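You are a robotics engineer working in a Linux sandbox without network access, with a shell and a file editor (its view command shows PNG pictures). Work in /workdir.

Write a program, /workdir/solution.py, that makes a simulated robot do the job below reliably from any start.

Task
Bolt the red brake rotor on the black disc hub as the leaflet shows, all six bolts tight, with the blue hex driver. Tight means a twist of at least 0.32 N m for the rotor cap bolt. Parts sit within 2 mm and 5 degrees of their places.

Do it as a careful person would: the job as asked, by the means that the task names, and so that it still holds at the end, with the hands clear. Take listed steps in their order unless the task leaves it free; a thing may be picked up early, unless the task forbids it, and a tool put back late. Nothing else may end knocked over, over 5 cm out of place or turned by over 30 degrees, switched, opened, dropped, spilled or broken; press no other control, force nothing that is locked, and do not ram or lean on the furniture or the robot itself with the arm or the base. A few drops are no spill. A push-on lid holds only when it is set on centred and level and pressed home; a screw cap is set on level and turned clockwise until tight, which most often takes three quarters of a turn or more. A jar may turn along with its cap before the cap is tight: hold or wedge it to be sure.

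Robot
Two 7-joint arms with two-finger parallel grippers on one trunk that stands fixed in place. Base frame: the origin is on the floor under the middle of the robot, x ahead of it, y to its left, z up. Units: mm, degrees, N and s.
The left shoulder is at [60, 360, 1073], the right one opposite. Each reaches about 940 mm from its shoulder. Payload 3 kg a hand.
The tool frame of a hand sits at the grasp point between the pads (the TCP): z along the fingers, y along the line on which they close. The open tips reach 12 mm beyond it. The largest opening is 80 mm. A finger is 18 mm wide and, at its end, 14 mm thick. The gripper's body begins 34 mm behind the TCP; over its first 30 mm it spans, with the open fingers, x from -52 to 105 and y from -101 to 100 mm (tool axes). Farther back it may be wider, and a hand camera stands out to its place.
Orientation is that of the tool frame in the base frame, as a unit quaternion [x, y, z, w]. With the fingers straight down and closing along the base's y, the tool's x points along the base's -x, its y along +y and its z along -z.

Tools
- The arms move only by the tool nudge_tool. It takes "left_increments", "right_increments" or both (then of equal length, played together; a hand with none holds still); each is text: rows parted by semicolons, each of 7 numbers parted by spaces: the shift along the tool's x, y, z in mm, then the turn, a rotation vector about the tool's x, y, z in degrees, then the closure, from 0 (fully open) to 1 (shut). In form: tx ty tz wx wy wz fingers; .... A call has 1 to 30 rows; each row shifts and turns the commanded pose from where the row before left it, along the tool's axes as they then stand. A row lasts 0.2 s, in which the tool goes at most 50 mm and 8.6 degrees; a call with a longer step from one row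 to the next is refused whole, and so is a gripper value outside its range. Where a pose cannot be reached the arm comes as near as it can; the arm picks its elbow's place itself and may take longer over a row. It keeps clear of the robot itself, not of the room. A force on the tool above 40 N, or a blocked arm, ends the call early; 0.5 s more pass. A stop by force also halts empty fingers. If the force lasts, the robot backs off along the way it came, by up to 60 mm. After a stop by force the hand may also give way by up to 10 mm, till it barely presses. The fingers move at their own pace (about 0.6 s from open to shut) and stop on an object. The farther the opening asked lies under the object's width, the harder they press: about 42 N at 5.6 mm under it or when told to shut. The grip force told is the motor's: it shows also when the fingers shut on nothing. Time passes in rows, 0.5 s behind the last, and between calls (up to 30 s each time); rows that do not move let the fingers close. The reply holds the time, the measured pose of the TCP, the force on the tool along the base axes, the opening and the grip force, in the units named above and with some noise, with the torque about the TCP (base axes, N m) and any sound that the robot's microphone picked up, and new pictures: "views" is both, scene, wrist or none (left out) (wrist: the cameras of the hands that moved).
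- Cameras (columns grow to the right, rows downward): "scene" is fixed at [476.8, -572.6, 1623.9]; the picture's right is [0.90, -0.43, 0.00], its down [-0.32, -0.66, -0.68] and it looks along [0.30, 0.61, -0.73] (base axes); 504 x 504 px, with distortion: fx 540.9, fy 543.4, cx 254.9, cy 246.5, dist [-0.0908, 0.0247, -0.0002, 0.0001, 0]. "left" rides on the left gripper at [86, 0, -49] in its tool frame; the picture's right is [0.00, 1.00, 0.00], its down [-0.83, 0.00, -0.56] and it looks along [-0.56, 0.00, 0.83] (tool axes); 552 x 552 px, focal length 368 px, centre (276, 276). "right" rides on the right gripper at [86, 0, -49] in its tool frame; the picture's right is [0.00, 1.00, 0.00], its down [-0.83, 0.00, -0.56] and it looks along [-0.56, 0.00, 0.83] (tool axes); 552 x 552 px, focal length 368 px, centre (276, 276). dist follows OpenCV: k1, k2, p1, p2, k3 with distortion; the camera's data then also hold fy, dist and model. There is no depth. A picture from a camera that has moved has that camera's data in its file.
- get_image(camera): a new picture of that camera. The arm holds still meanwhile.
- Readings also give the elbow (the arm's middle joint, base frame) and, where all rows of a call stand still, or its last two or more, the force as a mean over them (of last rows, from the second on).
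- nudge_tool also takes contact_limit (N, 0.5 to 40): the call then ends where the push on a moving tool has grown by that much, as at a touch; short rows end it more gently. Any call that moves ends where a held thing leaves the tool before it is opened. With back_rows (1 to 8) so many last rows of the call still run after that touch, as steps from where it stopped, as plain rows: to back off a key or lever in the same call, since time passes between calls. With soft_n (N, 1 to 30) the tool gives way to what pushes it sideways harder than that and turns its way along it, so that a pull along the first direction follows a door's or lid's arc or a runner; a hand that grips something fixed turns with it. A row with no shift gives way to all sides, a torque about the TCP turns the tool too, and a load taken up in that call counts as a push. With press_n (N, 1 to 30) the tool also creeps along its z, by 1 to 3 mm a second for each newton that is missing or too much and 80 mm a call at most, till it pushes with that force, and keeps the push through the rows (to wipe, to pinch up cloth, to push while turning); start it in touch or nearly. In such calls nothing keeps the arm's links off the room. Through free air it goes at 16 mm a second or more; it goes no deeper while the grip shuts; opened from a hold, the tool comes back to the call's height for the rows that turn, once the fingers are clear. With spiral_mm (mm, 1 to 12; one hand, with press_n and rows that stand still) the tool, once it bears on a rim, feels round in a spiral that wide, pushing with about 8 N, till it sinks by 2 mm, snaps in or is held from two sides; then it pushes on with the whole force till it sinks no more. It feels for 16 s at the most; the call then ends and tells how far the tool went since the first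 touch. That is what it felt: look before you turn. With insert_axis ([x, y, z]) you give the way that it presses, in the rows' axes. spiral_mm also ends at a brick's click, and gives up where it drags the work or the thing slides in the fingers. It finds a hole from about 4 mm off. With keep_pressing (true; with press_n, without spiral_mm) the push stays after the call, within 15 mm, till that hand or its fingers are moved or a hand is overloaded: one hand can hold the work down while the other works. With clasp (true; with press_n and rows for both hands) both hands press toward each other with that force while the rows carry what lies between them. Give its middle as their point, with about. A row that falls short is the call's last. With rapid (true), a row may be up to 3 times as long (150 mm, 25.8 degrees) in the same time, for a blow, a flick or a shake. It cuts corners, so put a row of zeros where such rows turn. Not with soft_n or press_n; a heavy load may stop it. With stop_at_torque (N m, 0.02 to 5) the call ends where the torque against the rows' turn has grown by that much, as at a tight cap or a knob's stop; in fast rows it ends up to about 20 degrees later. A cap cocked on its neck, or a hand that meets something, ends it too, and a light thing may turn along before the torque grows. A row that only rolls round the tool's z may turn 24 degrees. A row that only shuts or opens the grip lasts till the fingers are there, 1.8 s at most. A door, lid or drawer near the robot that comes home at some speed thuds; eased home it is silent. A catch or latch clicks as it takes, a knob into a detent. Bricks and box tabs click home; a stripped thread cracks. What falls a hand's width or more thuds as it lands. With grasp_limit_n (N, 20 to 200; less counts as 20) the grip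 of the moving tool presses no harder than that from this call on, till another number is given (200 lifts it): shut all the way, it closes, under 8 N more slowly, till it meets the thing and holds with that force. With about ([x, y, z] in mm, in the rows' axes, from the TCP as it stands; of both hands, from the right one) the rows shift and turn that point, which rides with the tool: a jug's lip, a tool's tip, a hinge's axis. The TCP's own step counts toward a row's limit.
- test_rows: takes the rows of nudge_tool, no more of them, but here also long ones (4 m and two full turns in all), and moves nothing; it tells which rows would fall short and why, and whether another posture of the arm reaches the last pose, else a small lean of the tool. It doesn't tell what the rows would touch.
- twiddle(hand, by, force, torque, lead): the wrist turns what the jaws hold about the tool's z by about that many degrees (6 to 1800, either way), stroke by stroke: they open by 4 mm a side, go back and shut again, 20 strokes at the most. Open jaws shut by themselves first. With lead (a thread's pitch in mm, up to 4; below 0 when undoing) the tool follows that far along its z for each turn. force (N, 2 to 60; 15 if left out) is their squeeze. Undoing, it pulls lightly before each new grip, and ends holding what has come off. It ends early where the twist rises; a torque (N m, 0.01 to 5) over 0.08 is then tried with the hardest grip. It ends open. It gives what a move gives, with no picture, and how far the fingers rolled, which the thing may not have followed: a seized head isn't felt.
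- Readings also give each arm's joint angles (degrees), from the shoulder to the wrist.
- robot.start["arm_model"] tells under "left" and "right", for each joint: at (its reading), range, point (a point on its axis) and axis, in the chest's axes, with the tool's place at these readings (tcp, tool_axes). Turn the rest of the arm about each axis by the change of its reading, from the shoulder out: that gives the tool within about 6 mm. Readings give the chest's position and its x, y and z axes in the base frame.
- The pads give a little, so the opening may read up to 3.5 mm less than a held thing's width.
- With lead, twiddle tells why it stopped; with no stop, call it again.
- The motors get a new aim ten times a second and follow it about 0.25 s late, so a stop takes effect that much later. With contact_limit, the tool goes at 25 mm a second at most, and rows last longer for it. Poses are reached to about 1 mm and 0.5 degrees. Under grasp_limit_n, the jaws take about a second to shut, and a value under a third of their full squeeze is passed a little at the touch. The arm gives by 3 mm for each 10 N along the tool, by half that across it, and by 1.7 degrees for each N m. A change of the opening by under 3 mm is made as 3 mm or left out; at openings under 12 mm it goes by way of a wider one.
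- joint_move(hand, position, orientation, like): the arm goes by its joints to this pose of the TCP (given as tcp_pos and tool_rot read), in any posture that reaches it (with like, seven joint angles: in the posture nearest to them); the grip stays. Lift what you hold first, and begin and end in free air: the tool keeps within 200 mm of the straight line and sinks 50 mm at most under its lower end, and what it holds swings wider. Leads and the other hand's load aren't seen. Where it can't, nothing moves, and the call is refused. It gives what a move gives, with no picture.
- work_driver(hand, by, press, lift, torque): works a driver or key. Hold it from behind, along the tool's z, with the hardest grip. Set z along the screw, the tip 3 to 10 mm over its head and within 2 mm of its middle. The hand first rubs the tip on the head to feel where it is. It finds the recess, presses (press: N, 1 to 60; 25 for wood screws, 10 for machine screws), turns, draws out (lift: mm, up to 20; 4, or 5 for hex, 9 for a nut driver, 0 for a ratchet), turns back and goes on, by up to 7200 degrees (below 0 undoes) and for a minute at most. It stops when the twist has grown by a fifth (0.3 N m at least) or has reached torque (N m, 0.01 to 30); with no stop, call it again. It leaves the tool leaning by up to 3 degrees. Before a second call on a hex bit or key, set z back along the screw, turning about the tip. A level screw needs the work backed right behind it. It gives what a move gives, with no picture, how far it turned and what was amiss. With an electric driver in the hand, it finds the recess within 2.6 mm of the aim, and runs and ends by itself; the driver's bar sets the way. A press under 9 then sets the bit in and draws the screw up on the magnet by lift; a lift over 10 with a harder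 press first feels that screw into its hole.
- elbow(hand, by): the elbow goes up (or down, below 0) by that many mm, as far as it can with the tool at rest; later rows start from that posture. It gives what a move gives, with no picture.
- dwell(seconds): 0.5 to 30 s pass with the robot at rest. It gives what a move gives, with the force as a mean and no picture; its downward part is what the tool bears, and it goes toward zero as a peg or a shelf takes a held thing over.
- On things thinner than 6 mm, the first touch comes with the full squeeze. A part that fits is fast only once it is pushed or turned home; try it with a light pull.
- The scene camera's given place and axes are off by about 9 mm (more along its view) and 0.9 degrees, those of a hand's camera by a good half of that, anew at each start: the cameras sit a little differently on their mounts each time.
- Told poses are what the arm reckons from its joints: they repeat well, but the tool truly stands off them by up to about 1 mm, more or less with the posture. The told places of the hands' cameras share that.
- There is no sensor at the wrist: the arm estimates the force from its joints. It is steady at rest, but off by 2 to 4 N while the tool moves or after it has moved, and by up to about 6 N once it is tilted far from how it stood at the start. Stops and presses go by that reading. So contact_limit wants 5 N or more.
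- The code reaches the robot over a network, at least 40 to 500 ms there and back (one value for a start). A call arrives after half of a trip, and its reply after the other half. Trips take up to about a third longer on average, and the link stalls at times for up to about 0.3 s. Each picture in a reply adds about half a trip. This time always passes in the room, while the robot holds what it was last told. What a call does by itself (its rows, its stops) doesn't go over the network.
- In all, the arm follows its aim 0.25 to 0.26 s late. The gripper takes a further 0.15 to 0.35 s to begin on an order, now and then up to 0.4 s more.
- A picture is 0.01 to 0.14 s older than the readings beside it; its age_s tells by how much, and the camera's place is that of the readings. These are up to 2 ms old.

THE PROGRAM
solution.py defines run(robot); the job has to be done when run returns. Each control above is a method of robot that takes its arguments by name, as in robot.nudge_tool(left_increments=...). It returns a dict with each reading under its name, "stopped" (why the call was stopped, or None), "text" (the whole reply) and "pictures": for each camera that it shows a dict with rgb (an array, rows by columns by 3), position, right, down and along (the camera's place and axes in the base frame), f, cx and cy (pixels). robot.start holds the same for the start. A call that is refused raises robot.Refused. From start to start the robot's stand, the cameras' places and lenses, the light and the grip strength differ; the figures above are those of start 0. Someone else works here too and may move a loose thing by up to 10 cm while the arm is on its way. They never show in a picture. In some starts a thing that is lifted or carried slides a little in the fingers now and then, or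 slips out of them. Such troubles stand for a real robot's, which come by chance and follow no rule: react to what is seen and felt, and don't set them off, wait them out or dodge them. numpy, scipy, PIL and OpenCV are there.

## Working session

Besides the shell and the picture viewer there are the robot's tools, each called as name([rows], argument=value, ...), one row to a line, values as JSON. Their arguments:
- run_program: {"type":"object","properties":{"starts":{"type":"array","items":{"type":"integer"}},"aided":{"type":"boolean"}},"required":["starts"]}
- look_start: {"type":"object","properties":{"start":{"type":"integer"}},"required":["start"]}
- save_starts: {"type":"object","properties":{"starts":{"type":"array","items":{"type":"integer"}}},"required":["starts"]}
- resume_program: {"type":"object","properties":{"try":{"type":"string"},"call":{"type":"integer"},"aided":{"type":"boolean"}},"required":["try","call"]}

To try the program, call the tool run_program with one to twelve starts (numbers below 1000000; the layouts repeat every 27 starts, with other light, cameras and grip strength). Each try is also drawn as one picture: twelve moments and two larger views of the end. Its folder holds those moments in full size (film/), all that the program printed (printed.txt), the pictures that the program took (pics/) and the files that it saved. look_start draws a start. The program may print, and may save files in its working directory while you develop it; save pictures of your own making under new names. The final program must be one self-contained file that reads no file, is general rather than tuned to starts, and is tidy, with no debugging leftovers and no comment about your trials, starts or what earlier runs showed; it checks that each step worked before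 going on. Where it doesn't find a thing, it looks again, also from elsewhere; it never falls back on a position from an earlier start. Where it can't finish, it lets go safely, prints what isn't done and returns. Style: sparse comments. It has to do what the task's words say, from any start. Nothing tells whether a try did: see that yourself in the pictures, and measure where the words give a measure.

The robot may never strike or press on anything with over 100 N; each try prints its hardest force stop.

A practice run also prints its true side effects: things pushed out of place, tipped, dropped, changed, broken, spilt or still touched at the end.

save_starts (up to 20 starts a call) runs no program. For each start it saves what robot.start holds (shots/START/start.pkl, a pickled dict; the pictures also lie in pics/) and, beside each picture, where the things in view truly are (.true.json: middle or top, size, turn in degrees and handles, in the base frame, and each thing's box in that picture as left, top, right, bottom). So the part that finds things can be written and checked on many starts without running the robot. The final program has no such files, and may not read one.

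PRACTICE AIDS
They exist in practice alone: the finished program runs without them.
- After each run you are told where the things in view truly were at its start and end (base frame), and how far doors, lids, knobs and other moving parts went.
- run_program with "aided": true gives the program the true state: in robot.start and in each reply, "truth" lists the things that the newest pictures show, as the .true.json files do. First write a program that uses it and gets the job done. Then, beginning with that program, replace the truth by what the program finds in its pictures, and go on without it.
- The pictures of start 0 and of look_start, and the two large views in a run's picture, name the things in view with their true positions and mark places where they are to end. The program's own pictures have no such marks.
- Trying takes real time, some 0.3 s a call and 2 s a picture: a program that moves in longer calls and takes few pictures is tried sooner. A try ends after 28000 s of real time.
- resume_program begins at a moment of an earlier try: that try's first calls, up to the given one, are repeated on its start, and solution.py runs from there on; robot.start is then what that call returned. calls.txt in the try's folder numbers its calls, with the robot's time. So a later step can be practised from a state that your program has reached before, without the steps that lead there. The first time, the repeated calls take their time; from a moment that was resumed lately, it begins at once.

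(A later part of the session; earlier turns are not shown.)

run_program(starts=[186,187,188,189,190,191,192,193,194,195,196,197], aided=true)

```text
start 186: the program ran to its end; ended at 930 s after 447 calls; force stops 0; side effects: none; picture: runs/052_start186/film.png
truly, at the start (base frame, mm): red brake rotor middle [760.0, 190.0, 838.0], turned -70.0 degrees; rotor cap bolt middle [690.0, -80.0, 825.0], turned -90.0 degrees; rotor cap bolt middle [690.0, -108.0, 825.0], turned -90.0 degrees; rotor cap bolt middle [690.0, -136.0, 825.0], turned -90.0 degrees; rotor cap bolt middle [690.0, -164.0, 825.0], turned -90.0 degrees; rotor cap bolt middle [690.0, -192.0, 825.0], turned -90.0 degrees; rotor cap bolt middle [690.0, -220.0, 825.0], turned -90.0 degrees; black disc hub middle [785.0, 20.0, 877.0], turned -90.0 degrees; rotor job board middle [740.0, 20.0, 824.0], turned -90.0 degrees; blue hex driver middle [800.0, -170.0, 871.0], turned -90.0 degrees; green star driver middle [730.0, 479.0, 806.0], turned -90.0 degrees
truly, at the end (base frame, mm): red brake rotor middle [659.0, 52.0, 931.0], turned -89.0 degrees; rotor cap bolt middle [690.0, -80.0, 825.0], turned -90.0 degrees; rotor cap bolt middle [690.0, -108.0, 825.0], turned -90.0 degrees; rotor cap bolt middle [690.0, -136.0, 825.0], turned -90.0 degrees; rotor cap bolt middle [690.0, -164.0, 825.0], turned -90.0 degrees; rotor cap bolt middle [690.0, -192.0, 825.0], turned -90.0 degrees; rotor cap bolt middle [733.0, -144.0, 813.0], turned -5.0 degrees
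truly, parts that move: mountain bike axle turns from 0 (shut) to 360 (open) degrees: -0 at the start, -0 to -0 on the way, -0 at the end
start_bolt: the bolt is not in the fingers
at call 107 201.7
recover_bolt: there is no room for the hand where the part has fallen
at call 282 610.2
recover_bolt: there is no room for the hand where the part has fallen
at call 335 713.4
recover_bolt: there is no room for the hand where the part has fallen
at call 388 815.5
recover_bolt: there is no room for the hand where the part has fallen
at call 441 917.6
Not done: 0 of the 6 bolts are in and 0 are tight.

start 187: the program ran to its end; ended at 570 s after 320 calls; force stops 0; side effects: none; picture: runs/052_start187/film.png
truly, at the start (base frame, mm): red brake rotor middle [810.0, 140.0, 838.0], turned -70.0 degrees; rotor cap bolt middle [740.0, -130.0, 825.0], turned -90.0 degrees; rotor cap bolt middle [740.0, -158.0, 825.0], turned -90.0 degrees; rotor cap bolt middle [740.0, -186.0, 825.0], turned -90.0 degrees; rotor cap bolt middle [740.0, -214.0, 825.0], turned -90.0 degrees; rotor cap bolt middle [740.0, -242.0, 825.0], turned -90.0 degrees; rotor cap bolt middle [740.0, -270.0, 825.0], turned -90.0 degrees; rotor job board middle [790.0, -30.0, 824.0], turned -90.0 degrees; black disc hub middle [835.0, -30.0, 877.0], turned -90.0 degrees; green star driver middle [780.0, 429.0, 806.0], turned -90.0 degrees; blue hex driver middle [850.0, -220.0, 871.0], turned -90.0 degrees
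truly, at the end (base frame, mm): red brake rotor middle [708.0, 2.0, 931.0], turned -91.0 degrees; rotor cap bolt middle [740.0, -130.0, 825.0], turned -90.0 degrees; rotor cap bolt middle [740.0, -158.0, 825.0], turned -90.0 degrees; rotor cap bolt middle [740.0, -186.0, 825.0], turned -90.0 degrees; rotor cap bolt middle [740.0, -214.0, 825.0], turned -90.0 degrees; rotor cap bolt middle [740.0, -242.0, 825.0], turned -90.0 degrees; rotor cap bolt middle [722.0, -130.0, 815.0], turned -49.0 degrees
start_bolt: the bolt is not in the fingers
at call 106 190.0
recover_bolt: there is no room for the hand where the part has fallen
at call 158 278.4
recover_bolt: there is no room for the hand where the part has fallen
at call 210 371.7
recover_bolt: there is no room for the hand where the part has fallen
at call 262 464.4
recover_bolt: there is no room for the hand where the part has fallen
at call 314 557.7
Not done: 0 of the 6 bolts are in and 0 are tight.

start 188: the program ran to its end; ended at 563 s after 325 calls; force stops 0; side effects: none; picture: runs/052_start188/film.png
truly, at the start (base frame, mm): red brake rotor middle [760.0, 190.0, 838.0], turned -70.0 degrees; rotor cap bolt middle [690.0, -80.0, 825.0], turned -90.0 degrees; rotor cap bolt middle [690.0, -108.0, 825.0], turned -90.0 degrees; rotor cap bolt middle [690.0, -136.0, 825.0], turned -90.0 degrees; rotor cap bolt middle [690.0, -164.0, 825.0], turned -90.0 degrees; rotor cap bolt middle [690.0, -192.0, 825.0], turned -90.0 degrees; rotor cap bolt middle [690.0, -220.0, 825.0], turned -90.0 degrees; blue hex driver middle [800.0, -170.0, 871.0], turned -90.0 degrees; rotor leaflet middle [960.0, -230.0, 933.0], turned -90.0 degrees; rotor job board middle [740.0, 20.0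, 824.0], turned -90.0 degrees; black disc hub middle [785.0, 20.0, 877.0], turned -90.0 degrees; green star driver middle [730.0, 479.0, 806.0], turned -90.0 degrees
truly, at the end (base frame, mm): red brake rotor middle [663.0, 53.0, 931.0], turned -91.0 degrees; rotor cap bolt middle [690.0, -80.0, 825.0], turned -90.0 degrees; rotor cap bolt middle [690.0, -108.0, 825.0], turned -90.0 degrees; rotor cap bolt middle [690.0, -136.0, 825.0], turned -90.0 degrees; rotor cap bolt middle [690.0, -164.0, 825.0], turned -90.0 degrees; rotor cap bolt middle [690.0, -192.0, 825.0], turned -90.0 degrees; rotor cap bolt middle [676.0, -76.0, 815.0], turned -47.0 degrees
truly, parts that move: mountain bike axle turns from 0 (shut) to 360 (open) degrees: -0 at the start, -0 to -0 on the way, -0 at the end
start_bolt: the bolt is not in the fingers
at call 111 190.4
recover_bolt: there is no room for the hand where the part has fallen
at call 163 279.6
recover_bolt: there is no room for the hand where the part has fallen
at call 215 370.8
recover_bolt: there is no room for the hand where the part has fallen
at call 267 461.0
recover_bolt: there is no room for the hand where the part has fallen
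at call 319 552.0
Not done: 0 of the 6 bolts are in and 0 are tight.

start 189: the program ran to its end; ended at 930 s after 468 calls; force stops 0; side effects: none; picture: runs/052_start189/film.png
truly, at the start (base frame, mm): red brake rotor middle [760.0, 240.0, 838.0], turned -70.0 degrees; rotor cap bolt middle [690.0, -30.0, 825.0], turned -90.0 degrees; rotor cap bolt middle [690.0, -58.0, 825.0], turned -90.0 degrees; rotor cap bolt middle [690.0, -86.0, 825.0], turned -90.0 degrees; rotor cap bolt middle [690.0, -114.0, 825.0], turned -90.0 degrees; rotor cap bolt middle [690.0, -142.0, 825.0], turned -90.0 degrees; rotor cap bolt middle [690.0, -170.0, 825.0], turned -90.0 degrees; blue hex driver middle [800.0, -120.0, 871.0], turned -90.0 degrees; rotor job board middle [740.0, 70.0, 824.0], turned -90.0 degrees; black disc hub middle [785.0, 70.0, 877.0], turned -90.0 degrees
truly, at the end (base frame, mm): red brake rotor middle [655.0, 101.0, 931.0], turned -89.0 degrees; rotor cap bolt middle [690.0, -30.0, 825.0], turned -90.0 degrees; rotor cap bolt middle [690.0, -58.0, 825.0], turned -90.0 degrees; rotor cap bolt middle [690.0, -86.0, 825.0], turned -90.0 degrees; rotor cap bolt middle [690.0, -114.0, 825.0], turned -90.0 degrees; rotor cap bolt middle [690.0, -142.0, 825.0], turned -90.0 degrees; rotor cap bolt middle [687.0, -188.0, 815.0], turned -172.0 degrees
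start_bolt: the bolt is not in the fingers
at call 105 192.9
recover_bolt: there is no room for the hand where the part has fallen
at call 157 282.0
start_bolt: the bolt is not in the fingers
at call 284 549.2
recover_bolt: a bolt was not found
at call 400 796.0
recover_bolt: there is no room for the hand where the part has fallen
at call 462 918.2
Not done: 0 of the 6 bolts are in and 0 are tight.

start 190: the program ran to its end; ended at 694 s after 349 calls; force stops 0; side effects: none; picture: runs/052_start190/film.png
truly, at the start (base frame, mm): red brake rotor middle [660.0, 190.0, 838.0], turned -70.0 degrees; rotor cap bolt middle [590.0, -80.0, 825.0], turned -90.0 degrees; rotor cap bolt middle [590.0, -108.0, 825.0], turned -90.0 degrees; rotor cap bolt middle [590.0, -136.0, 825.0], turned -90.0 degrees; rotor cap bolt middle [590.0, -164.0, 825.0], turned -90.0 degrees; rotor cap bolt middle [590.0, -192.0, 825.0], turned -90.0 degrees; rotor cap bolt middle [590.0, -220.0, 825.0], turned -90.0 degrees; blue hex driver middle [700.0, -170.0, 871.0], turned -90.0 degrees; green star driver middle [630.0, 479.0, 806.0], turned -90.0 degrees; black disc hub middle [685.0, 20.0, 877.0], turned -90.0 degrees; rotor job board middle [640.0, 20.0, 824.0], turned -90.0 degrees; rotor leaflet middle [860.0, -230.0, 933.0], turned -90.0 degrees
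truly, at the end (base frame, mm): red brake rotor middle [685.0, 20.0, 931.0], turned -90.0 degrees; rotor cap bolt middle [590.0, -80.0, 825.0], turned -90.0 degrees; rotor cap bolt middle [590.0, -108.0, 825.0], turned -90.0 degrees; rotor cap bolt middle [590.0, -136.0, 825.0], turned -90.0 degrees; rotor cap bolt middle [590.0, -164.0, 825.0], turned -90.0 degrees; rotor cap bolt middle [590.0, -192.0, 825.0], turned -90.0 degrees; rotor cap bolt middle [716.0, -231.0, 812.0], turned 42.0 degrees; green star driver middle [630.0, 479.0, 806.0], turned -90.0 degrees; blue hex driver middle [700.0, -170.0, 871.0], turned -90.0 degrees
start_bolt: the bolt is not in the fingers
at call 89 169.2
recover_bolt: the fallen part is not in the fingers
at call 184 372.5
recover_bolt: there is no room for the hand where the part has fallen
at call 237 472.7
recover_bolt: there is no room for the hand where the part has fallen
at call 290 577.0
recover_bolt: there is no room for the hand where the part has fallen
at call 343 681.4
Not done: 0 of the 6 bolts are in and 0 are tight.

start 191: the program ran to its end; ended at 445 s after 247 calls; force stops 0; side effects: none; picture: runs/052_start191/film.png
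truly, at the start (base frame, mm): red brake rotor middle [710.0, 190.0, 838.0], turned -70.0 degrees; rotor cap bolt middle [640.0, -80.0, 825.0], turned -90.0 degrees; rotor cap bolt middle [640.0, -108.0, 825.0], turned -90.0 degrees; rotor cap bolt middle [640.0, -136.0, 825.0], turned -90.0 degrees; rotor cap bolt middle [640.0, -164.0, 825.0], turned -90.0 degrees; rotor cap bolt middle [640.0, -192.0, 825.0], turned -90.0 degrees; rotor cap bolt middle [640.0, -220.0, 825.0], turned -90.0 degrees; green star driver middle [680.0, 479.0, 806.0], turned -90.0 degrees; black disc hub middle [735.0, 20.0, 877.0], turned -90.0 degrees; blue hex driver middle [750.0, -170.0, 871.0], turned -90.0 degrees; rotor job board middle [690.0, 20.0, 824.0], turned -90.0 degrees; tyre lever middle [799.0, 552.0, 803.0], turned -86.0 degrees
truly, at the end (base frame, mm): red brake rotor middle [699.0, 39.0, 931.0], turned -90.0 degrees; rotor cap bolt middle [640.0, -80.0, 825.0], turned -90.0 degrees; rotor cap bolt middle [640.0, -108.0, 825.0], turned -90.0 degrees; rotor cap bolt middle [640.0, -136.0, 825.0], turned -90.0 degrees; rotor cap bolt middle [640.0, -164.0, 825.0], turned -90.0 degrees; rotor cap bolt middle [640.0, -192.0, 825.0], turned -90.0 degrees; rotor cap bolt middle [698.0, 17.0, 936.0], turned 22.0 degrees; green star driver middle [680.0, 479.0, 806.0], turned -90.0 degrees
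start_bolt: the bolt is not in the fingers
at call 107 191.9
start_bolt: the bolt is not in the fingers
at call 172 309.7
Not done: 1 of the 6 bolts are in and 0 are tight.

start 192: the program ran to its end; ended at 1012 s after 549 calls; force stops 1, the hardest at 40 N; side effects: none; picture: runs/052_start192/film.png
truly, at the start (base frame, mm): red brake rotor middle [710.0, 140.0, 838.0], turned -70.0 degrees; rotor cap bolt middle [640.0, -130.0, 825.0], turned -90.0 degrees; rotor cap bolt middle [640.0, -158.0, 825.0], turned -90.0 degrees; rotor cap bolt middle [640.0, -186.0, 825.0], turned -90.0 degrees; rotor cap bolt middle [640.0, -214.0, 825.0], turned -90.0 degrees; rotor cap bolt middle [640.0, -242.0, 825.0], turned -90.0 degrees; rotor cap bolt middle [640.0, -270.0, 825.0], turned -90.0 degrees; black disc hub middle [735.0, -30.0, 877.0], turned -90.0 degrees; rotor job board middle [690.0, -30.0, 824.0], turned -90.0 degrees; blue hex driver middle [750.0, -220.0, 871.0], turned -90.0 degrees; green star driver middle [680.0, 429.0, 806.0], turned -90.0 degrees
truly, at the end (base frame, mm): red brake rotor middle [734.0, -30.0, 931.0], turned -90.0 degrees; rotor cap bolt middle [640.0, -130.0, 825.0], turned -90.0 degrees; rotor cap bolt middle [640.0, -158.0, 825.0], turned -90.0 degrees; rotor cap bolt middle [640.0, -186.0, 825.0], turned -90.0 degrees; rotor cap bolt middle [640.0, -214.0, 825.0], turned -90.0 degrees; rotor cap bolt middle [640.0, -242.0, 825.0], turned -90.0 degrees; rotor cap bolt middle [733.0, -52.0, 936.0], turned -38.0 degrees; green star driver middle [680.0, 429.0, 806.0], turned -90.0 degrees
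truly, parts that move: mountain bike axle turns from 0 (shut) to 360 (open) degrees: -0 at the start, -0 to -0 on the way, -0 at the end
mount_rotor: the rotor is not seated
at call 64 101.7
start_bolt: the bolt is not in the fingers
at call 146 228.6
start_bolt: the bolt is not in the fingers
at call 352 642.4
Not done: 1 of the 6 bolts are in and 0 are tight.

start 193: the program ran to its end; ended at 551 s after 285 calls; force stops 0; side effects: none; picture: runs/052_start193/film.png
truly, at the start (base frame, mm): red brake rotor middle [810.0, 140.0, 838.0], turned -70.0 degrees; rotor cap bolt middle [740.0, -130.0, 825.0], turned -90.0 degrees; rotor cap bolt middle [740.0, -158.0, 825.0], turned -90.0 degrees; rotor cap bolt middle [740.0, -186.0, 825.0], turned -90.0 degrees; rotor cap bolt middle [740.0, -214.0, 825.0], turned -90.0 degrees; rotor cap bolt middle [740.0, -242.0, 825.0], turned -90.0 degrees; rotor cap bolt middle [740.0, -270.0, 825.0], turned -90.0 degrees; blue hex driver middle [850.0, -220.0, 871.0], turned -90.0 degrees; rotor job board middle [790.0, -30.0, 824.0], turned -90.0 degrees; black disc hub middle [835.0, -30.0, 877.0], turned -90.0 degrees
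truly, at the end (base frame, mm): red brake rotor middle [713.0, 6.0, 931.0], turned -90.0 degrees; rotor cap bolt middle [740.0, -130.0, 825.0], turned -90.0 degrees; rotor cap bolt middle [740.0, -158.0, 825.0], turned -90.0 degrees; rotor cap bolt middle [740.0, -186.0, 825.0], turned -90.0 degrees; rotor cap bolt middle [740.0, -214.0, 825.0], turned -90.0 degrees; rotor cap bolt middle [740.0, -242.0, 825.0], turned -90.0 degrees; rotor cap bolt middle [712.0, -16.0, 936.0], turned 5.0 degrees
start_bolt: the bolt is not in the fingers
at call 111 219.8
start_bolt: the bolt is not in the fingers
at call 210 413.7
Not done: 1 of the 6 bolts are in and 0 are tight.

start 194: the program ran to its end; ended at 598 s after 323 calls; force stops 0; side effects: none; picture: runs/052_start194/film.png
truly, at the start (base frame, mm): red brake rotor middle [760.0, 190.0, 838.0], turned -70.0 degrees; rotor cap bolt middle [690.0, -80.0, 825.0], turned -90.0 degrees; rotor cap bolt middle [690.0, -108.0, 825.0], turned -90.0 degrees; rotor cap bolt middle [690.0, -136.0, 825.0], turned -90.0 degrees; rotor cap bolt middle [690.0, -164.0, 825.0], turned -90.0 degrees; rotor cap bolt middle [690.0, -192.0, 825.0], turned -90.0 degrees; rotor cap bolt middle [690.0, -220.0, 825.0], turned -90.0 degrees; blue hex driver middle [800.0, -170.0, 871.0], turned -90.0 degrees; green star driver middle [730.0, 479.0, 806.0], turned -90.0 degrees; rotor job board middle [740.0, 20.0, 824.0], turned -90.0 degrees; black disc hub middle [785.0, 20.0, 877.0], turned -90.0 degrees
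truly, at the end (base frame, mm): red brake rotor middle [660.0, 51.0, 931.0], turned -90.0 degrees; rotor cap bolt middle [690.0, -80.0, 825.0], turned -90.0 degrees; rotor cap bolt middle [690.0, -108.0, 825.0], turned -90.0 degrees; rotor cap bolt middle [690.0, -136.0, 825.0], turned -90.0 degrees; rotor cap bolt middle [690.0, -164.0, 825.0], turned -90.0 degrees; rotor cap bolt middle [690.0, -192.0, 825.0], turned -90.0 degrees; rotor cap bolt middle [676.0, -100.0, 815.0], turned -53.0 degrees
truly, parts that move: mountain bike axle turns from 0 (shut) to 360 (open) degrees: -0 at the start, -0 to -0 on the way, -0 at the end
start_bolt: the bolt is not in the fingers
at call 107 200.1
recover_bolt: there is no room for the hand where the part has fallen
at call 159 292.9
recover_bolt: there is no room for the hand where the part has fallen
at call 211 389.7
recover_bolt: there is no room for the hand where the part has fallen
at call 264 488.7
recover_bolt: there is no room for the hand where the part has fallen
at call 317 585.9
Not done: 0 of the 6 bolts are in and 0 are tight.

start 195: the program ran to its end; ended at 648 s after 315 calls; force stops 0; side effects: none; picture: runs/052_start195/film.png
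truly, at the start (base frame, mm): red brake rotor middle [760.0, 240.0, 838.0], turned -70.0 degrees; rotor cap bolt middle [690.0, -30.0, 825.0], turned -90.0 degrees; rotor cap bolt middle [690.0, -58.0, 825.0], turned -90.0 degrees; rotor cap bolt middle [690.0, -86.0, 825.0], turned -90.0 degrees; rotor cap bolt middle [690.0, -114.0, 825.0], turned -90.0 degrees; rotor cap bolt middle [690.0, -142.0, 825.0], turned -90.0 degrees; rotor cap bolt middle [690.0, -170.0, 825.0], turned -90.0 degrees; blue hex driver middle [800.0, -120.0, 871.0], turned -90.0 degrees; black disc hub middle [785.0, 70.0, 877.0], turned -90.0 degrees; rotor job board middle [740.0, 70.0, 824.0], turned -90.0 degrees
truly, at the end (base frame, mm): red brake rotor middle [657.0, 99.0, 931.0], turned -90.0 degrees; rotor cap bolt middle [690.0, -30.0, 825.0], turned -90.0 degrees; rotor cap bolt middle [690.0, -58.0, 825.0], turned -90.0 degrees; rotor cap bolt middle [690.0, -86.0, 825.0], turned -90.0 degrees; rotor cap bolt middle [690.0, -114.0, 825.0], turned -90.0 degrees; rotor cap bolt middle [690.0, -142.0, 825.0], turned -90.0 degrees; rotor cap bolt middle [655.0, 77.0, 936.0], turned 6.0 degrees
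start_bolt: the bolt is not in the fingers
at call 106 210.3
start_bolt: the bolt is not in the fingers
at call 205 420.5
Not done: 1 of the 6 bolts are in and 0 are tight.

start 196: the program ran to its end; ended at 723 s after 392 calls; force stops 1, the hardest at 40 N; side effects: none; picture: runs/052_start196/film.png
truly, at the start (base frame, mm): red brake rotor middle [660.0, 190.0, 838.0], turned -70.0 degrees; rotor cap bolt middle [590.0, -80.0, 825.0], turned -90.0 degrees; rotor cap bolt middle [590.0, -108.0, 825.0], turned -90.0 degrees; rotor cap bolt middle [590.0, -136.0, 825.0], turned -90.0 degrees; rotor cap bolt middle [590.0, -164.0, 825.0], turned -90.0 degrees; rotor cap bolt middle [590.0, -192.0, 825.0], turned -90.0 degrees; rotor cap bolt middle [590.0, -220.0, 825.0], turned -90.0 degrees; blue hex driver middle [700.0, -170.0, 871.0], turned -90.0 degrees; black disc hub middle [685.0, 20.0, 877.0], turned -90.0 degrees; rotor job board middle [640.0, 20.0, 824.0], turned -90.0 degrees; green star driver middle [630.0, 479.0, 806.0], turned -90.0 degrees
truly, at the end (base frame, mm): red brake rotor middle [686.0, 20.0, 931.0], turned -90.0 degrees; rotor cap bolt middle [590.0, -80.0, 825.0], turned -90.0 degrees; rotor cap bolt middle [590.0, -108.0, 825.0], turned -90.0 degrees; rotor cap bolt middle [590.0, -136.0, 825.0], turned -90.0 degrees; rotor cap bolt middle [590.0, -164.0, 825.0], turned -90.0 degrees; rotor cap bolt middle [590.0, -192.0, 825.0], turned -90.0 degrees; rotor cap bolt middle [685.0, -2.0, 936.0], turned 65.0 degrees; green star driver middle [630.0, 479.0, 806.0], turned -90.0 degrees; blue hex driver middle [700.0, -170.0, 871.0], turned -90.0 degrees
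mount_rotor: the left hand was stopped in row 1 (left hand): the force on the tool passed its limit at 40 N (the readings are from after the stop); the commanded pose is now the measured one
at call 51 81.9
start_bolt: the bolt is not in the fingers
at call 145 254.4
start_bolt: the bolt is not in the fingers
at call 246 443.6
Not done: 1 of the 6 bolts are in and 0 are tight.

start 197: the program ran to its end; ended at 781 s after 404 calls; force stops 0; side effects: none; picture: runs/052_start197/film.png
truly, at the start (base frame, mm): red brake rotor middle [710.0, 190.0, 838.0], turned -70.0 degrees; rotor cap bolt middle [640.0, -80.0, 825.0], turned -90.0 degrees; rotor cap bolt middle [640.0, -108.0, 825.0], turned -90.0 degrees; rotor cap bolt middle [640.0, -136.0, 825.0], turned -90.0 degrees; rotor cap bolt middle [640.0, -164.0, 825.0], turned -90.0 degrees; rotor cap bolt middle [640.0, -192.0, 825.0], turned -90.0 degrees; rotor cap bolt middle [640.0, -220.0, 825.0], turned -90.0 degrees; blue hex driver middle [750.0, -170.0, 871.0], turned -90.0 degrees; black disc hub middle [735.0, 20.0, 877.0], turned -90.0 degrees; rotor job board middle [690.0, 20.0, 824.0], turned -90.0 degrees; green star driver middle [680.0, 479.0, 806.0], turned -90.0 degrees
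truly, at the end (base frame, mm): red brake rotor middle [698.0, 40.0, 931.0], turned -90.0 degrees; rotor cap bolt middle [640.0, -80.0, 825.0], turned -90.0 degrees; rotor cap bolt middle [640.0, -108.0, 825.0], turned -90.0 degrees; rotor cap bolt middle [640.0, -136.0, 825.0], turned -90.0 degrees; rotor cap bolt middle [640.0, -164.0, 825.0], turned -90.0 degrees; rotor cap bolt middle [640.0, -192.0, 825.0], turned -90.0 degrees; rotor cap bolt middle [650.0, -163.0, 812.0], turned 18.0 degrees
truly, parts that move: mountain bike axle turns from 0 (shut) to 360 (open) degrees: -0 at the start, -0 to -0 on the way, -0 at the end
start_bolt: the bolt is not in the fingers
at call 105 193.2
start_bolt: the bolt is not in the fingers
at call 239 470.3
recover_bolt: there is no room for the hand where the part has fallen
at call 292 566.1
recover_bolt: there is no room for the hand where the part has fallen
at call 345 667.0
recover_bolt: there is no room for the hand where the part has fallen
at call 398 768.0
Not done: 0 of the 6 bolts are in and 0 are tight.
```

```bash
cd /workdir; for s in 186 187 188 189 190 191 192 193 194 195 196 197; do echo "--- $s"; grep -E "DROPPED|glint|retrieve|felt|flat|peck|TROUBLE|== recover|NOW.*bolt" runs/052_start$s/trace.txt | awk '/DROPPED/{p=1} p' | cut -c1-170 | awk '{k=$3 $4; if ($3=="peck") {n++; last=$0; next} if (n) {print n " pecks, last " last; n=0} print}' | head -24; done
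```

```text
--- 186
 106  200.4 DROPPED bolt 2 6 <686.40 -195.10 979.70 y-162.51 t0.34>
 107  201.7 ##### TROUBLE the bolt is not in the fingers
 108  201.7         NOW rotor cap bolt [705.00 -308.00 806.00] 166.00 180 [800.00 813.00]
 109  201.7         NOW rotor cap bolt [705.00 -308.00 806.00] 166.00 180 [800.00 813.00]
 159  297.0 glint [694.78 -72.4  823.95] 0.035032496 score 6.15 [691.66 -77.27 828.93] [-0.56 -0.76  0.34]
 168  321.3 glint [712.41  50.08 937.95] 0.0270729 score -5.65 [717.4   55.04 942.6 ] [0.73 0.65 0.2 ]
 186  367.6 glint [ 704.53 -307.41  805.95] 0.42722952 score 18.44 [ 704.99 -307.85  805.67] [ 0. -0. -1.]
 187  367.6 retrieve 229 False [<702.90 -302.78 811.45 y112.43 t0.00> <734.60 -244.94 821.25 y180.00 t0.00>]
 193  394.8 felt [ 0.6  -0.42  0.75]
 203  415.6 ===== recover_bolt
 220  453.0 glint [ 739.6  -244.95  814.95] 0.31106764 score 17.26 [ 739.16 -244.36  814.67] [ 0.  0. -1.]
 221  453.0 retrieve 99 False [<737.80 -244.88 821.83 y-158.91 t10.00> <734.60 -244.94 823.51 y-0.00 t20.00>]
 226  473.0 felt [ 0.6  -0.12  0.77]
 237  496.8 ===== recover_bolt
 255  539.6 glint [ 742.1  -244.95  814.95] 0.30401748 score -16.86 [ 738.22 -249.95  819.8 ] [-0.05 -0.98  0.2 ]
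 264  566.8 glint [ 739.6  -239.95  823.95] 0.17161502 score -18.74 [ 735.27 -243.91  824.65] [-0.91  0.35  0.21]
 282  610.2 glint [ 732.2  -147.44  814.95] 0.29322383 score 16.61 [ 733.04 -144.69  812.76] [-0.1  -0.98  0.18]
 282  610.2 retrieve 1 False None
 282  610.2 ##### TROUBLE there is no room for the hand where the part has fallen
 283  610.2         NOW rotor cap bolt [733.00 -144.00 813.00] -5.00 89 [807.00 819.00]
 283  610.2         NOW rotor bolt [1181.00 -262.00 1153.00] -88.00 75 [1147.00 1159.00]
 283  610.2         NOW spare bolt [1023.00 -523.00 805.00] -11.00 74 [798.00 813.00]
 283  610.2         NOW spare bolt [1052.00 -510.00 805.00] -101.00 74 [798.00 813.00]
 283  610.2         NOW spare bolt [1003.00 -544.00 805.00] 31.00 74 [798.00 813.00]
--- 187
 105  188.8 DROPPED bolt 9 13 <714.30 -71.10 978.60 y-109.28 t0.36>
 106  190.0 ##### TROUBLE the bolt is not in the fingers
 107  190.0         NOW rotor cap bolt [722.00 -130.00 815.00] -49.00 0 [809.00 822.00]
 108  190.0         NOW rotor cap bolt [722.00 -130.00 815.00] -49.00 0 [809.00 822.00]
 158  278.4 glint [ 720.89 -130.25  820.28] 0.27668267 score 21.94 [ 721.81 -130.29  815.28] [ 0.02 -0.01  1.  ]
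 158  278.4 retrieve 0 False None
 158  278.4 ##### TROUBLE there is no room for the hand where the part has fallen
 159  278.4         NOW rotor cap bolt [722.00 -130.00 815.00] -49.00 0 [809.00 822.00]
 160  278.4         NOW rotor cap bolt [722.00 -130.00 815.00] -49.00 0 [809.00 822.00]
 210  371.7 glint [ 720.71 -130.21  820.28] 0.29564372 score 23.75 [ 721.59 -130.46  815.28] [ 0.01 -0.01  1.  ]
 210  371.7 retrieve 0 False None
 210  371.7 ##### TROUBLE there is no room for the hand where the part has fallen
 211  371.7         NOW rotor cap bolt [722.00 -130.00 815.00] -49.00 0 [809.00 822.00]
 212  371.7         NOW rotor cap bolt [722.00 -130.00 815.00] -49.00 0 [809.00 822.00]
 262  464.4 glint [ 720.4  -130.32  820.28] 0.29894957 score 20.04 [ 720.89 -130.4   815.4 ] [-0.02  0.01  1.  ]
 262  464.4 retrieve 0 False None
 262  464.4 ##### TROUBLE there is no room for the hand where the part has fallen
 263  464.4         NOW rotor cap bolt [722.00 -130.00 815.00] -49.00 0 [809.00 822.00]
 264  464.4         NOW rotor cap bolt [722.00 -130.00 815.00] -49.00 0 [809.00 822.00]
 314  557.7 glint [ 720.3  -130.3   820.28] 0.2962687 score 21.05 [ 721.59 -130.54  815.28] [0.01 0.01 1.  ]
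 314  557.7 retrieve 0 False None
 314  557.7 ##### TROUBLE there is no room for the hand where the part has fallen
 315  557.7         NOW rotor cap bolt [722.00 -130.00 815.00] -49.00 0 [809.00 822.00]
 316  557.7         NOW rotor cap bolt [722.00 -130.00 815.00] -49.00 0 [809.00 822.00]
--- 188
 110  189.1 DROPPED bolt 9 13 <667.50 -17.60 978.20 y-109.79 t0.62>
 111  190.4 ##### TROUBLE the bolt is not in the fingers
 112  190.4         NOW rotor cap bolt [676.00 -76.00 815.00] -47.00 0 [809.00 822.00]
 113  190.4         NOW rotor cap bolt [676.00 -76.00 815.00] -47.00 0 [809.00 822.00]
 163  279.6 glint [676.92 -74.23 817.71] 0.19135532 score 18.80 [675.29 -74.74 814.26] [ 0.01 -0.    1.  ]
 163  279.6 retrieve 0 False None
 163  279.6 ##### TROUBLE there is no room for the hand where the part has fallen
 164  279.6         NOW rotor cap bolt [676.00 -76.00 815.00] -47.00 0 [809.00 822.00]
 165  279.6         NOW rotor cap bolt [676.00 -76.00 815.00] -47.00 0 [809.00 822.00]
 215  370.8 glint [677.   -74.18 817.71] 0.20307155 score 18.67 [675.58 -74.51 814.34] [-0.02  0.    1.  ]
 215  370.8 retrieve 0 False None
 215  370.8 ##### TROUBLE there is no room for the hand where the part has fallen
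 216  370.8         NOW rotor cap bolt [676.00 -76.00 815.00] -47.00 0 [809.00 822.00]
 217  370.8         NOW rotor cap bolt [676.00 -76.00 815.00] -47.00 0 [809.00 822.00]
 267  461.0 glint [674.78 -74.13 820.71] 0.20887698 score 19.82 [675.7  -74.92 815.71] [-0.01 -0.01  1.  ]
 267  461.0 retrieve 0 False None
 267  461.0 ##### TROUBLE there is no room for the hand where the part has fallen
 268  461.0         NOW rotor cap bolt [676.00 -76.00 815.00] -47.00 0 [809.00 822.00]
 269  461.0         NOW rotor cap bolt [676.00 -76.00 815.00] -47.00 0 [809.00 822.00]
 319  552.0 glint [676.95 -74.09 817.71] 0.19168536 score 18.45 [675.56 -74.48 814.72] [ 0.   -0.02  1.  ]
 319  552.0 retrieve 0 False None
 319  552.0 ##### TROUBLE there is no room for the hand where the part has fallen
 320  552.0         NOW rotor cap bolt [676.00 -76.00 815.00] -47.00 0 [809.00 822.00]
 321  552.0         NOW rotor cap bolt [676.00 -76.00 815.00] -47.00 0 [809.00 822.00]
--- 189
 104  191.7 DROPPED bolt 3 7 <681.50 -120.20 979.50 y-154.35 t0.36>
 105  192.9 ##### TROUBLE the bolt is not in the fingers
 106  192.9         NOW rotor cap bolt [684.00 -226.00 803.00] -15.00 75 [797.00 810.00]
 107  192.9         NOW rotor cap bolt [684.00 -226.00 803.00] -15.00 75 [797.00 810.00]
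 157  282.0 glint [694.21 -22.61 823.81] 0.033766888 score 8.07 [691.31 -27.26 828.69] [-0.58 -0.74  0.34]
 157  282.0 retrieve 0 False None
 157  282.0 ##### TROUBLE there is no room for the hand where the part has fallen
 158  282.0         NOW rotor cap bolt [684.00 -226.00 803.00] -15.00 75 [797.00 810.00]
 159  282.0         NOW rotor cap bolt [684.00 -226.00 803.00] -15.00 75 [797.00 810.00]
 209  376.8 glint [694.27 -22.25 823.81] 0.03176767 score 7.14 [691.88 -26.77 826.83] [-0.51 -0.8   0.31]
 218  401.0 glint [599.19  45.14 826.81] 0.021473771 score -5.44 [600.83  44.42 827.  ] [ 0.17 -0.97  0.17]
 236  444.8 glint [ 682.   -227.26  805.81] 0.37825605 score 24.77 [ 684.13 -225.84  802.82] [-0.18 -0.92  0.34]
 237  444.8 retrieve 67 True [<682.38 -234.93 812.69 y-100.91 t0.00> <689.43 -172.88 846.11 y90.00 t61.02>]
 250  479.0 flat [0.37 6.48 0.59]
1 pecks, last  252  483.2 peck [0. 0.] 4.10
 255  488.3 ===== recover_bolt
 272  522.7 glint [ 689.43 -169.75  829.81] 0.24325036 score 14.64 [ 689.45 -169.3   824.81] [-0.02 -0.    1.  ]
 272  522.7 ===== recover_bolt
 278  540.0 felt [-0.51 -0.23 -0.41]
 283  547.1 DROPPED bolt 2 6 <685.70 -145.70 979.90 y-162.17 t0.00>
 284  549.2 ##### TROUBLE the bolt is not in the fingers
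 285  549.2         NOW rotor cap bolt [687.00 -188.00 815.00] -172.00 122 [807.00 824.00]
 286  549.2         NOW rotor cap bolt [687.00 -188.00 815.00] -172.00 122 [807.00 824.00]
 337  641.4 glint [ 687.01 -187.01  811.81] 0.083561294 score 6.84 [ 687.38 -187.72  812.16] [-0.42 -0.87  0.27]
--- 190
  88  167.9 DROPPED bolt 3 7 <607.70 -176.40 979.30 y-154.35 t0.16>
  89  169.2 ##### TROUBLE the bolt is not in the fingers
 142  270.7 glint [ 590.02 -217.52  832.46] 0.22746828 score 10.88 [ 589.92 -220.02  832.33] [ 0.01  0.01 -1.  ]
 143  270.7 retrieve 110 False [<590.10 -221.23 841.04 y95.71 t40.00> <635.00 -245.05 822.38 y180.00 t15.00>]
 158  314.1 ===== recover_bolt
 175  352.8 glint [ 637.5  -240.05  817.46] 0.30019245 score 15.16 [ 641.76 -241.43  812.48] [-0.97 -0.02  0.23]
 177  352.8 retrieve 42 True [<632.37 -241.66 821.90 y-178.59 t0.00> <590.02 -222.84 845.38 y90.00 t63.68>]
 184  372.5 ##### TROUBLE the fallen part is not in the fingers
 185  372.5         NOW rotor cap bolt [716.00 -231.00 812.00] 42.00 75 [806.00 819.00]
 186  372.5         NOW rotor cap bolt [716.00 -231.00 812.00] 42.00 75 [806.00 819.00]
 237  472.7 glint [ 714.87 -233.48  814.46] 0.34846935 score 19.13 [ 715.39 -230.76  812.49] [-0.05 -0.95  0.31]
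 237  472.7 retrieve 0 False None
 237  472.7 ##### TROUBLE there is no room for the hand where the part has fallen
 238  472.7         NOW rotor cap bolt [716.00 -231.00 812.00] 42.00 75 [806.00 819.00]
 239  472.7         NOW rotor cap bolt [716.00 -231.00 812.00] 42.00 75 [806.00 819.00]
 290  577.0 glint [ 714.93 -232.78  814.46] 0.34972054 score 19.21 [ 715.45 -230.95  812.48] [-0.08 -0.94  0.34]
 290  577.0 retrieve 0 False None
 290  577.0 ##### TROUBLE there is no room for the hand where the part has fallen
 291  577.0         NOW rotor cap bolt [716.00 -231.00 812.00] 42.00 75 [806.00 819.00]
 292  577.0         NOW rotor cap bolt [716.00 -231.00 812.00] 42.00 75 [806.00 819.00]
 343  681.4 glint [ 715.09 -232.72  814.46] 0.33125228 score 18.45 [ 715.49 -231.    812.48] [-0.09 -0.94  0.32]
 343  681.4 retrieve 0 False None
 343  681.4 ##### TROUBLE there is no room for the hand where the part has fallen
 344  681.4         NOW rotor cap bolt [716.00 -231.00 812.00] 42.00 75 [806.00 819.00]
--- 191
 106  190.4 DROPPED bolt 1 5 <639.00 -220.10 978.60 y-170.13 t0.16>
 107  191.9 ##### TROUBLE the bolt is not in the fingers
 160  285.1 glint [ 639.97 -222.3   828.92] 0.2329927 score 11.92 [ 640.06 -220.05  824.73] [-0.01  0.01  1.  ]
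 160  285.1 ===== recover_bolt
 166  302.1 felt [0.23 0.16 0.38]
 171  308.5 DROPPED bolt 2 6 <645.80 -196.70 979.10 y-162.51 t0.34>
 172  309.7 ##### TROUBLE the bolt is not in the fingers
 225  403.8 glint [ 640.1  -221.99  828.92] 0.22783881 score 13.53 [ 639.16 -220.24  824.26] [-0.02 -0.    1.  ]
 225  403.8 ===== recover_bolt
 231  420.2 felt [ 0.36 -0.27  0.38]
--- 192
 145  227.3 DROPPED bolt 1 5 <640.80 -270.20 979.30 y-170.24 t0.26>
 146  228.6 ##### TROUBLE the bolt is not in the fingers
 147  228.6         NOW rotor cap bolt [665.00 -241.00 812.00] -77.00 75 [806.00 819.00]
 148  228.6         NOW rotor cap bolt [665.00 -241.00 812.00] -77.00 75 [806.00 819.00]
 199  319.3 glint [ 665.53 -237.64  817.12] 0.3071382 score 13.86 [ 665.3  -241.37  812.31] [0.51 0.79 0.34]
 200  319.3 retrieve 2 False [<670.37 -237.54 823.31 y-167.62 t15.00> <670.40 -295.16 822.47 y-30.00 t20.00>]
 214  354.1 ===== recover_bolt
 231  392.6 glint [ 682.89 -297.69  814.12] 0.2799353 score 12.75 [ 685.69 -298.45  811.91] [-0.94  0.02  0.34]
 232  392.6 retrieve 64 True [<676.43 -298.27 821.78 y178.86 t0.00> <639.91 -273.16 845.42 y80.00 t61.02>]
 245  425.6 flat [-0.01  6.76  1.18]
2 pecks, last  250  434.2 peck [-0.55  0.95] 4.20
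 253  439.5 ===== recover_bolt
 270  473.0 glint [ 640.46 -270.08  832.12] 0.24271493 score 8.65 [ 639.73 -269.63  832.64] [ 0.02  0.   -1.  ]
 271  473.0 retrieve 124 False [<639.17 -268.53 841.35 y-59.73 t40.00> <685.40 -295.19 822.04 y180.00 t15.00>]
 276  489.0 felt [-0.17  0.33  1.15]
 287  508.9 ===== recover_bolt
 304  543.7 glint [ 687.89 -297.7   814.12] 0.26609778 score 12.90 [ 691.67 -298.25  812.06] [-0.94  0.11  0.32]
 305  543.7 retrieve 50 True [<682.44 -297.20 821.82 y173.54 t0.00> <639.87 -273.41 845.28 y80.00 t62.62>]
 318  576.9 flat [-0.47  6.61  1.22]
1 pecks, last  320  581.0 peck [0. 0.] 4.70
 323  585.8 ===== recover_bolt
 340  619.3 glint [ 640.46 -270.08  829.12] 0.24784435 score 11.97 [ 640.59 -269.76  824.62] [-0.    0.02  1.  ]
 340  619.3 ===== recover_bolt
 346  635.3 felt [0.27 0.2  0.48]
--- 193
 110  218.4 DROPPED bolt 5 9 <728.20 -168.70 979.30 y-139.04 t0.36>
 111  219.8 ##### TROUBLE the bolt is not in the fingers
 112  219.8         NOW rotor cap bolt [735.00 -231.00 833.00] -80.00 0 [827.00 840.00]
 113  219.8         NOW rotor cap bolt [735.00 -231.00 833.00] -80.00 0 [827.00 840.00]
 164  313.8 glint [ 734.77 -229.55  835.5 ] 0.27187175 score 20.51 [ 734.68 -230.91  832.49] [ 0.01 -0.01  1.  ]
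 165  313.8 retrieve 67 True [<735.64 -232.65 846.43 y118.89 t22.00> <740.90 -270.89 846.97 y130.00 t22.90>]
 176  345.3 flat [-0.1   7.59 -0.67]
1 pecks, last  178  349.6 peck [0. 0.] 4.20
 181  354.7 ===== recover_bolt
 198  389.0 glint [ 739.77 -269.55  829.5 ] 0.26658112 score 12.28 [ 739.6  -269.24  824.73] [0.   0.02 1.  ]
 198  389.0 ===== recover_bolt
 204  406.2 felt [ 0.16  0.24 -0.5 ]
 209  412.3 DROPPED bolt 0 4 <738.00 -269.20 953.80 y-170.24 t0.11>
 210  413.7 ##### TROUBLE the bolt is not in the fingers
 263  507.7 glint [ 739.7  -269.89  829.5 ] 0.24590328 score 12.62 [ 739.57 -269.66  824.5 ] [-0.01  0.01  1.  ]
 263  507.7 ===== recover_bolt
 269  525.1 felt [ 0.47  0.15 -0.4 ]
--- 194
 106  198.6 DROPPED bolt 8 12 <667.80 -48.50 979.20 y-116.15 t0.16>
 107  200.1 ##### TROUBLE the bolt is not in the fingers
 108  200.1         NOW rotor cap bolt [676.00 -100.00 815.00] -53.00 0 [809.00 822.00]
 109  200.1         NOW rotor cap bolt [676.00 -100.00 815.00] -53.00 0 [809.00 822.00]
 159  292.9 glint [676.32 -99.83 820.59] 0.3033115 score 19.88 [676.33 -99.56 815.66] [ 0.02 -0.01  1.  ]
 159  292.9 retrieve 0 False None
 159  292.9 ##### TROUBLE there is no room for the hand where the part has fallen
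 160  292.9         NOW rotor cap bolt [676.00 -100.00 815.00] -53.00 0 [809.00 822.00]
 161  292.9         NOW rotor cap bolt [676.00 -100.00 815.00] -53.00 0 [809.00 822.00]
 211  389.7 glint [676.62 -99.67 820.59] 0.32211563 score 19.83 [676.45 -99.9  815.87] [0.01 0.01 1.  ]
 211  389.7 retrieve 0 False None
 211  389.7 ##### TROUBLE there is no room for the hand where the part has fallen
 212  389.7         NOW rotor cap bolt [676.00 -100.00 815.00] -53.00 0 [809.00 822.00]
 213  389.7         NOW rotor cap bolt [676.00 -100.00 815.00] -53.00 0 [809.00 822.00]
 264  488.7 glint [ 675.24 -101.5   820.59] 0.30540216 score 12.02 [ 675.92 -100.44  816.39] [ 0.01 -0.01  1.  ]
 264  488.7 retrieve 0 False None
 264  488.7 ##### TROUBLE there is no room for the hand where the part has fallen
 265  488.7         NOW rotor cap bolt [676.00 -100.00 815.00] -53.00 0 [809.00 822.00]
 266  488.7         NOW rotor cap bolt [676.00 -100.00 815.00] -53.00 0 [809.00 822.00]
 317  585.9 glint [ 677.83 -101.64  817.59] 0.30232838 score 19.54 [ 676.2  -100.96  812.84] [-0.01  0.01  1.  ]
 317  585.9 retrieve 0 False None
 317  585.9 ##### TROUBLE there is no room for the hand where the part has fallen
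 318  585.9         NOW rotor cap bolt [676.00 -100.00 815.00] -53.00 0 [809.00 822.00]
 319  585.9         NOW rotor cap bolt [676.00 -100.00 815.00] -53.00 0 [809.00 822.00]
--- 195
 105  208.8 DROPPED bolt 5 9 <676.10 -72.10 979.00 y-139.04 t0.46>
 106  210.3 ##### TROUBLE the bolt is not in the fingers
 107  210.3         NOW rotor cap bolt [683.00 -130.00 833.00] -78.00 0 [827.00 840.00]
 108  210.3         NOW rotor cap bolt [683.00 -130.00 833.00] -78.00 0 [827.00 840.00]
 159  314.3 glint [ 682.66 -130.05  835.73] 0.23862946 score 22.21 [ 683.24 -129.85  832.33] [0.01 0.01 1.  ]
 160  314.3 retrieve 66 True [<683.48 -128.98 846.41 y-103.95 t28.00> <690.16 -169.30 847.33 y-90.00 t28.60>]
 171  345.0 flat [ 0.34  7.2  -0.93]
1 pecks, last  173  349.5 peck [0. 0.] 4.10
 176  354.8 ===== recover_bolt
 193  393.3 glint [ 690.1  -170.06  829.73] 0.22434683 score 17.62 [ 689.88 -170.07  824.82] [-0.02  0.    1.  ]
 193  393.3 ===== recover_bolt
 199  411.6 felt [-0.29  0.2  -0.03]
 204  418.9 DROPPED bolt 4 8 <679.30 -96.60 979.30 y-146.65 t0.16>
 205  420.5 ##### TROUBLE the bolt is not in the fingers
 206  420.5         NOW rotor cap bolt [690.00 -158.00 833.00] -60.00 0 [827.00 840.00]
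 207  420.5         NOW rotor cap bolt [690.00 -158.00 833.00] -60.00 0 [827.00 840.00]
 258  523.8 glint [ 689.65 -157.75  835.73] 0.22646551 score 23.79 [ 690.   -158.02  832.26] [ 0.01 -0.    1.  ]
 259  523.8 retrieve 97 True [<688.09 -163.18 844.76 y-110.75 t0.00> <687.83 -175.45 845.73 y-110.00 t0.00>]
 269  552.5 flat [-0.03  7.35 -1.33]
1 pecks, last  271  557.1 peck [0. 0.] 4.40
 274  562.4 ===== recover_bolt
 291  600.5 glint [ 689.61 -172.75  829.73] 0.23150887 score 16.96 [ 689.52 -170.56  824.74] [-0.02  0.01  1.  ]
 291  600.5 ===== recover_bolt
 297  618.7 felt [-0.48  0.14 -0.23]
--- 196
 144  253.0 DROPPED bolt 8 12 <657.00 -68.90 979.20 y-116.24 t0.26>
 145  254.4 ##### TROUBLE the bolt is not in the fingers
 146  254.4         NOW rotor cap bolt [637.00 -109.00 815.00] -51.00 0 [809.00 822.00]
 147  254.4         NOW rotor cap bolt [637.00 -109.00 815.00] -51.00 0 [809.00 822.00]
 198  343.1 glint [ 636.99 -110.07  820.29] 0.31939638 score 20.48 [ 636.52 -109.04  815.29] [-0.01 -0.01  1.  ]
 199  343.1 retrieve 8 True [<638.31 -108.59 829.23 y-165.38 t22.00> <590.49 -221.57 846.70 y130.00 t21.05>]
 211  374.8 flat [0.11 6.07 1.  ]
1 pecks, last  214  380.4 peck [0. 0.] 3.70
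 217  385.5 ===== recover_bolt
 234  418.6 glint [ 589.18 -222.45  829.29] 0.18023181 score 11.40 [ 589.59 -220.14  824.29] [-0.02  0.01  1.  ]
 234  418.6 ===== recover_bolt
 240  434.7 felt [ 0.06  0.4  -0.09]
 245  442.2 DROPPED bolt 10 14 <675.10 -24.40 978.30 y-100.55 t0.51>
 246  443.6 ##### TROUBLE the bolt is not in the fingers
 247  443.6         NOW rotor cap bolt [640.00 -86.00 812.00] -10.00 75 [806.00 819.00]
 248  443.6         NOW rotor cap bolt [640.00 -86.00 812.00] -10.00 75 [806.00 819.00]
 299  532.3 glint [637.28 -87.51 814.29] 0.27533913 score 18.54 [639.45 -86.13 811.98] [-0.81 -0.49  0.33]
 300  532.3 retrieve 1 False [<638.05 -87.55 823.25 y-163.90 t22.00> <634.24 -245.00 824.79 y180.00 t15.00>]
 315  567.3 ===== recover_bolt
 332  602.5 glint [ 631.75 -242.49  814.29] 0.27969944 score 14.80 [ 634.12 -243.43  811.46] [-0.94  0.07  0.33]
 333  602.5 retrieve 57 True [<624.87 -242.77 821.30 y175.96 t0.00> <589.32 -223.03 845.56 y90.00 t61.43>]
 346  636.3 flat [0.38 6.83 0.84]
1 pecks, last  348  640.5 peck [0. 0.] 4.20
 351  646.2 ===== recover_bolt
--- 197
 104  191.8 DROPPED bolt 5 9 <662.20 -126.00 978.90 y-139.14 t0.26>
 105  193.2 ##### TROUBLE the bolt is not in the fingers
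 106  193.2         NOW rotor cap bolt [677.00 -171.00 812.00] 141.00 75 [806.00 819.00]
 107  193.2         NOW rotor cap bolt [677.00 -171.00 812.00] 141.00 75 [806.00 819.00]
 158  288.7 glint [ 675.09 -172.78  814.01] 0.30709004 score 21.16 [ 677.19 -171.05  812.12] [-0.64 -0.7   0.31]
 159  288.7 retrieve 8 False [<677.59 -172.91 823.01 y-162.59 t15.00> <684.79 -245.32 824.06 y180.00 t0.00>]
 174  325.3 ===== recover_bolt
 191  361.7 glint [ 679.8  -242.8   814.01] 0.14920413 score 17.40 [ 681.85 -243.9   811.82] [-0.95  0.11  0.3 ]
 192  361.7 retrieve 63 True [<672.60 -242.86 821.53 y173.60 t0.00> <637.23 -217.90 845.11 y-40.00 t63.33>]
 205  396.9 flat [0.17 7.1  1.39]
1 pecks, last  207  401.2 peck [0. 0.] 4.50
 210  406.5 ===== recover_bolt
 227  445.0 glint [ 639.89 -222.64  829.01] 0.22535177 score 16.50 [ 640.43 -220.22  824.16] [-0.01  0.01  1.  ]
 227  445.0 ===== recover_bolt
 233  461.9 felt [-0.06 -0.09  0.49]
 238  469.1 DROPPED bolt 5 9 <662.60 -125.10 979.10 y-139.14 t0.11>
 239  470.3 ##### TROUBLE the bolt is not in the fingers
 240  470.3         NOW rotor cap bolt [650.00 -163.00 812.00] 18.00 75 [806.00 819.00]
 241  470.3         NOW rotor cap bolt [650.00 -163.00 812.00] 18.00 75 [806.00 819.00]
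 292  566.1 glint [ 650.11 -165.23  814.01] 0.2675626 score 20.15 [ 650.56 -163.74  811.73] [ 0.26 -0.9   0.34]
 292  566.1 retrieve 0 False None
 292  566.1 ##### TROUBLE there is no room for the hand where the part has fallen
 293  566.1         NOW rotor cap bolt [650.00 -163.00 812.00] 18.00 75 [806.00 819.00]
 294  566.1         NOW rotor cap bolt [650.00 -163.00 812.00] 18.00 75 [806.00 819.00]
```

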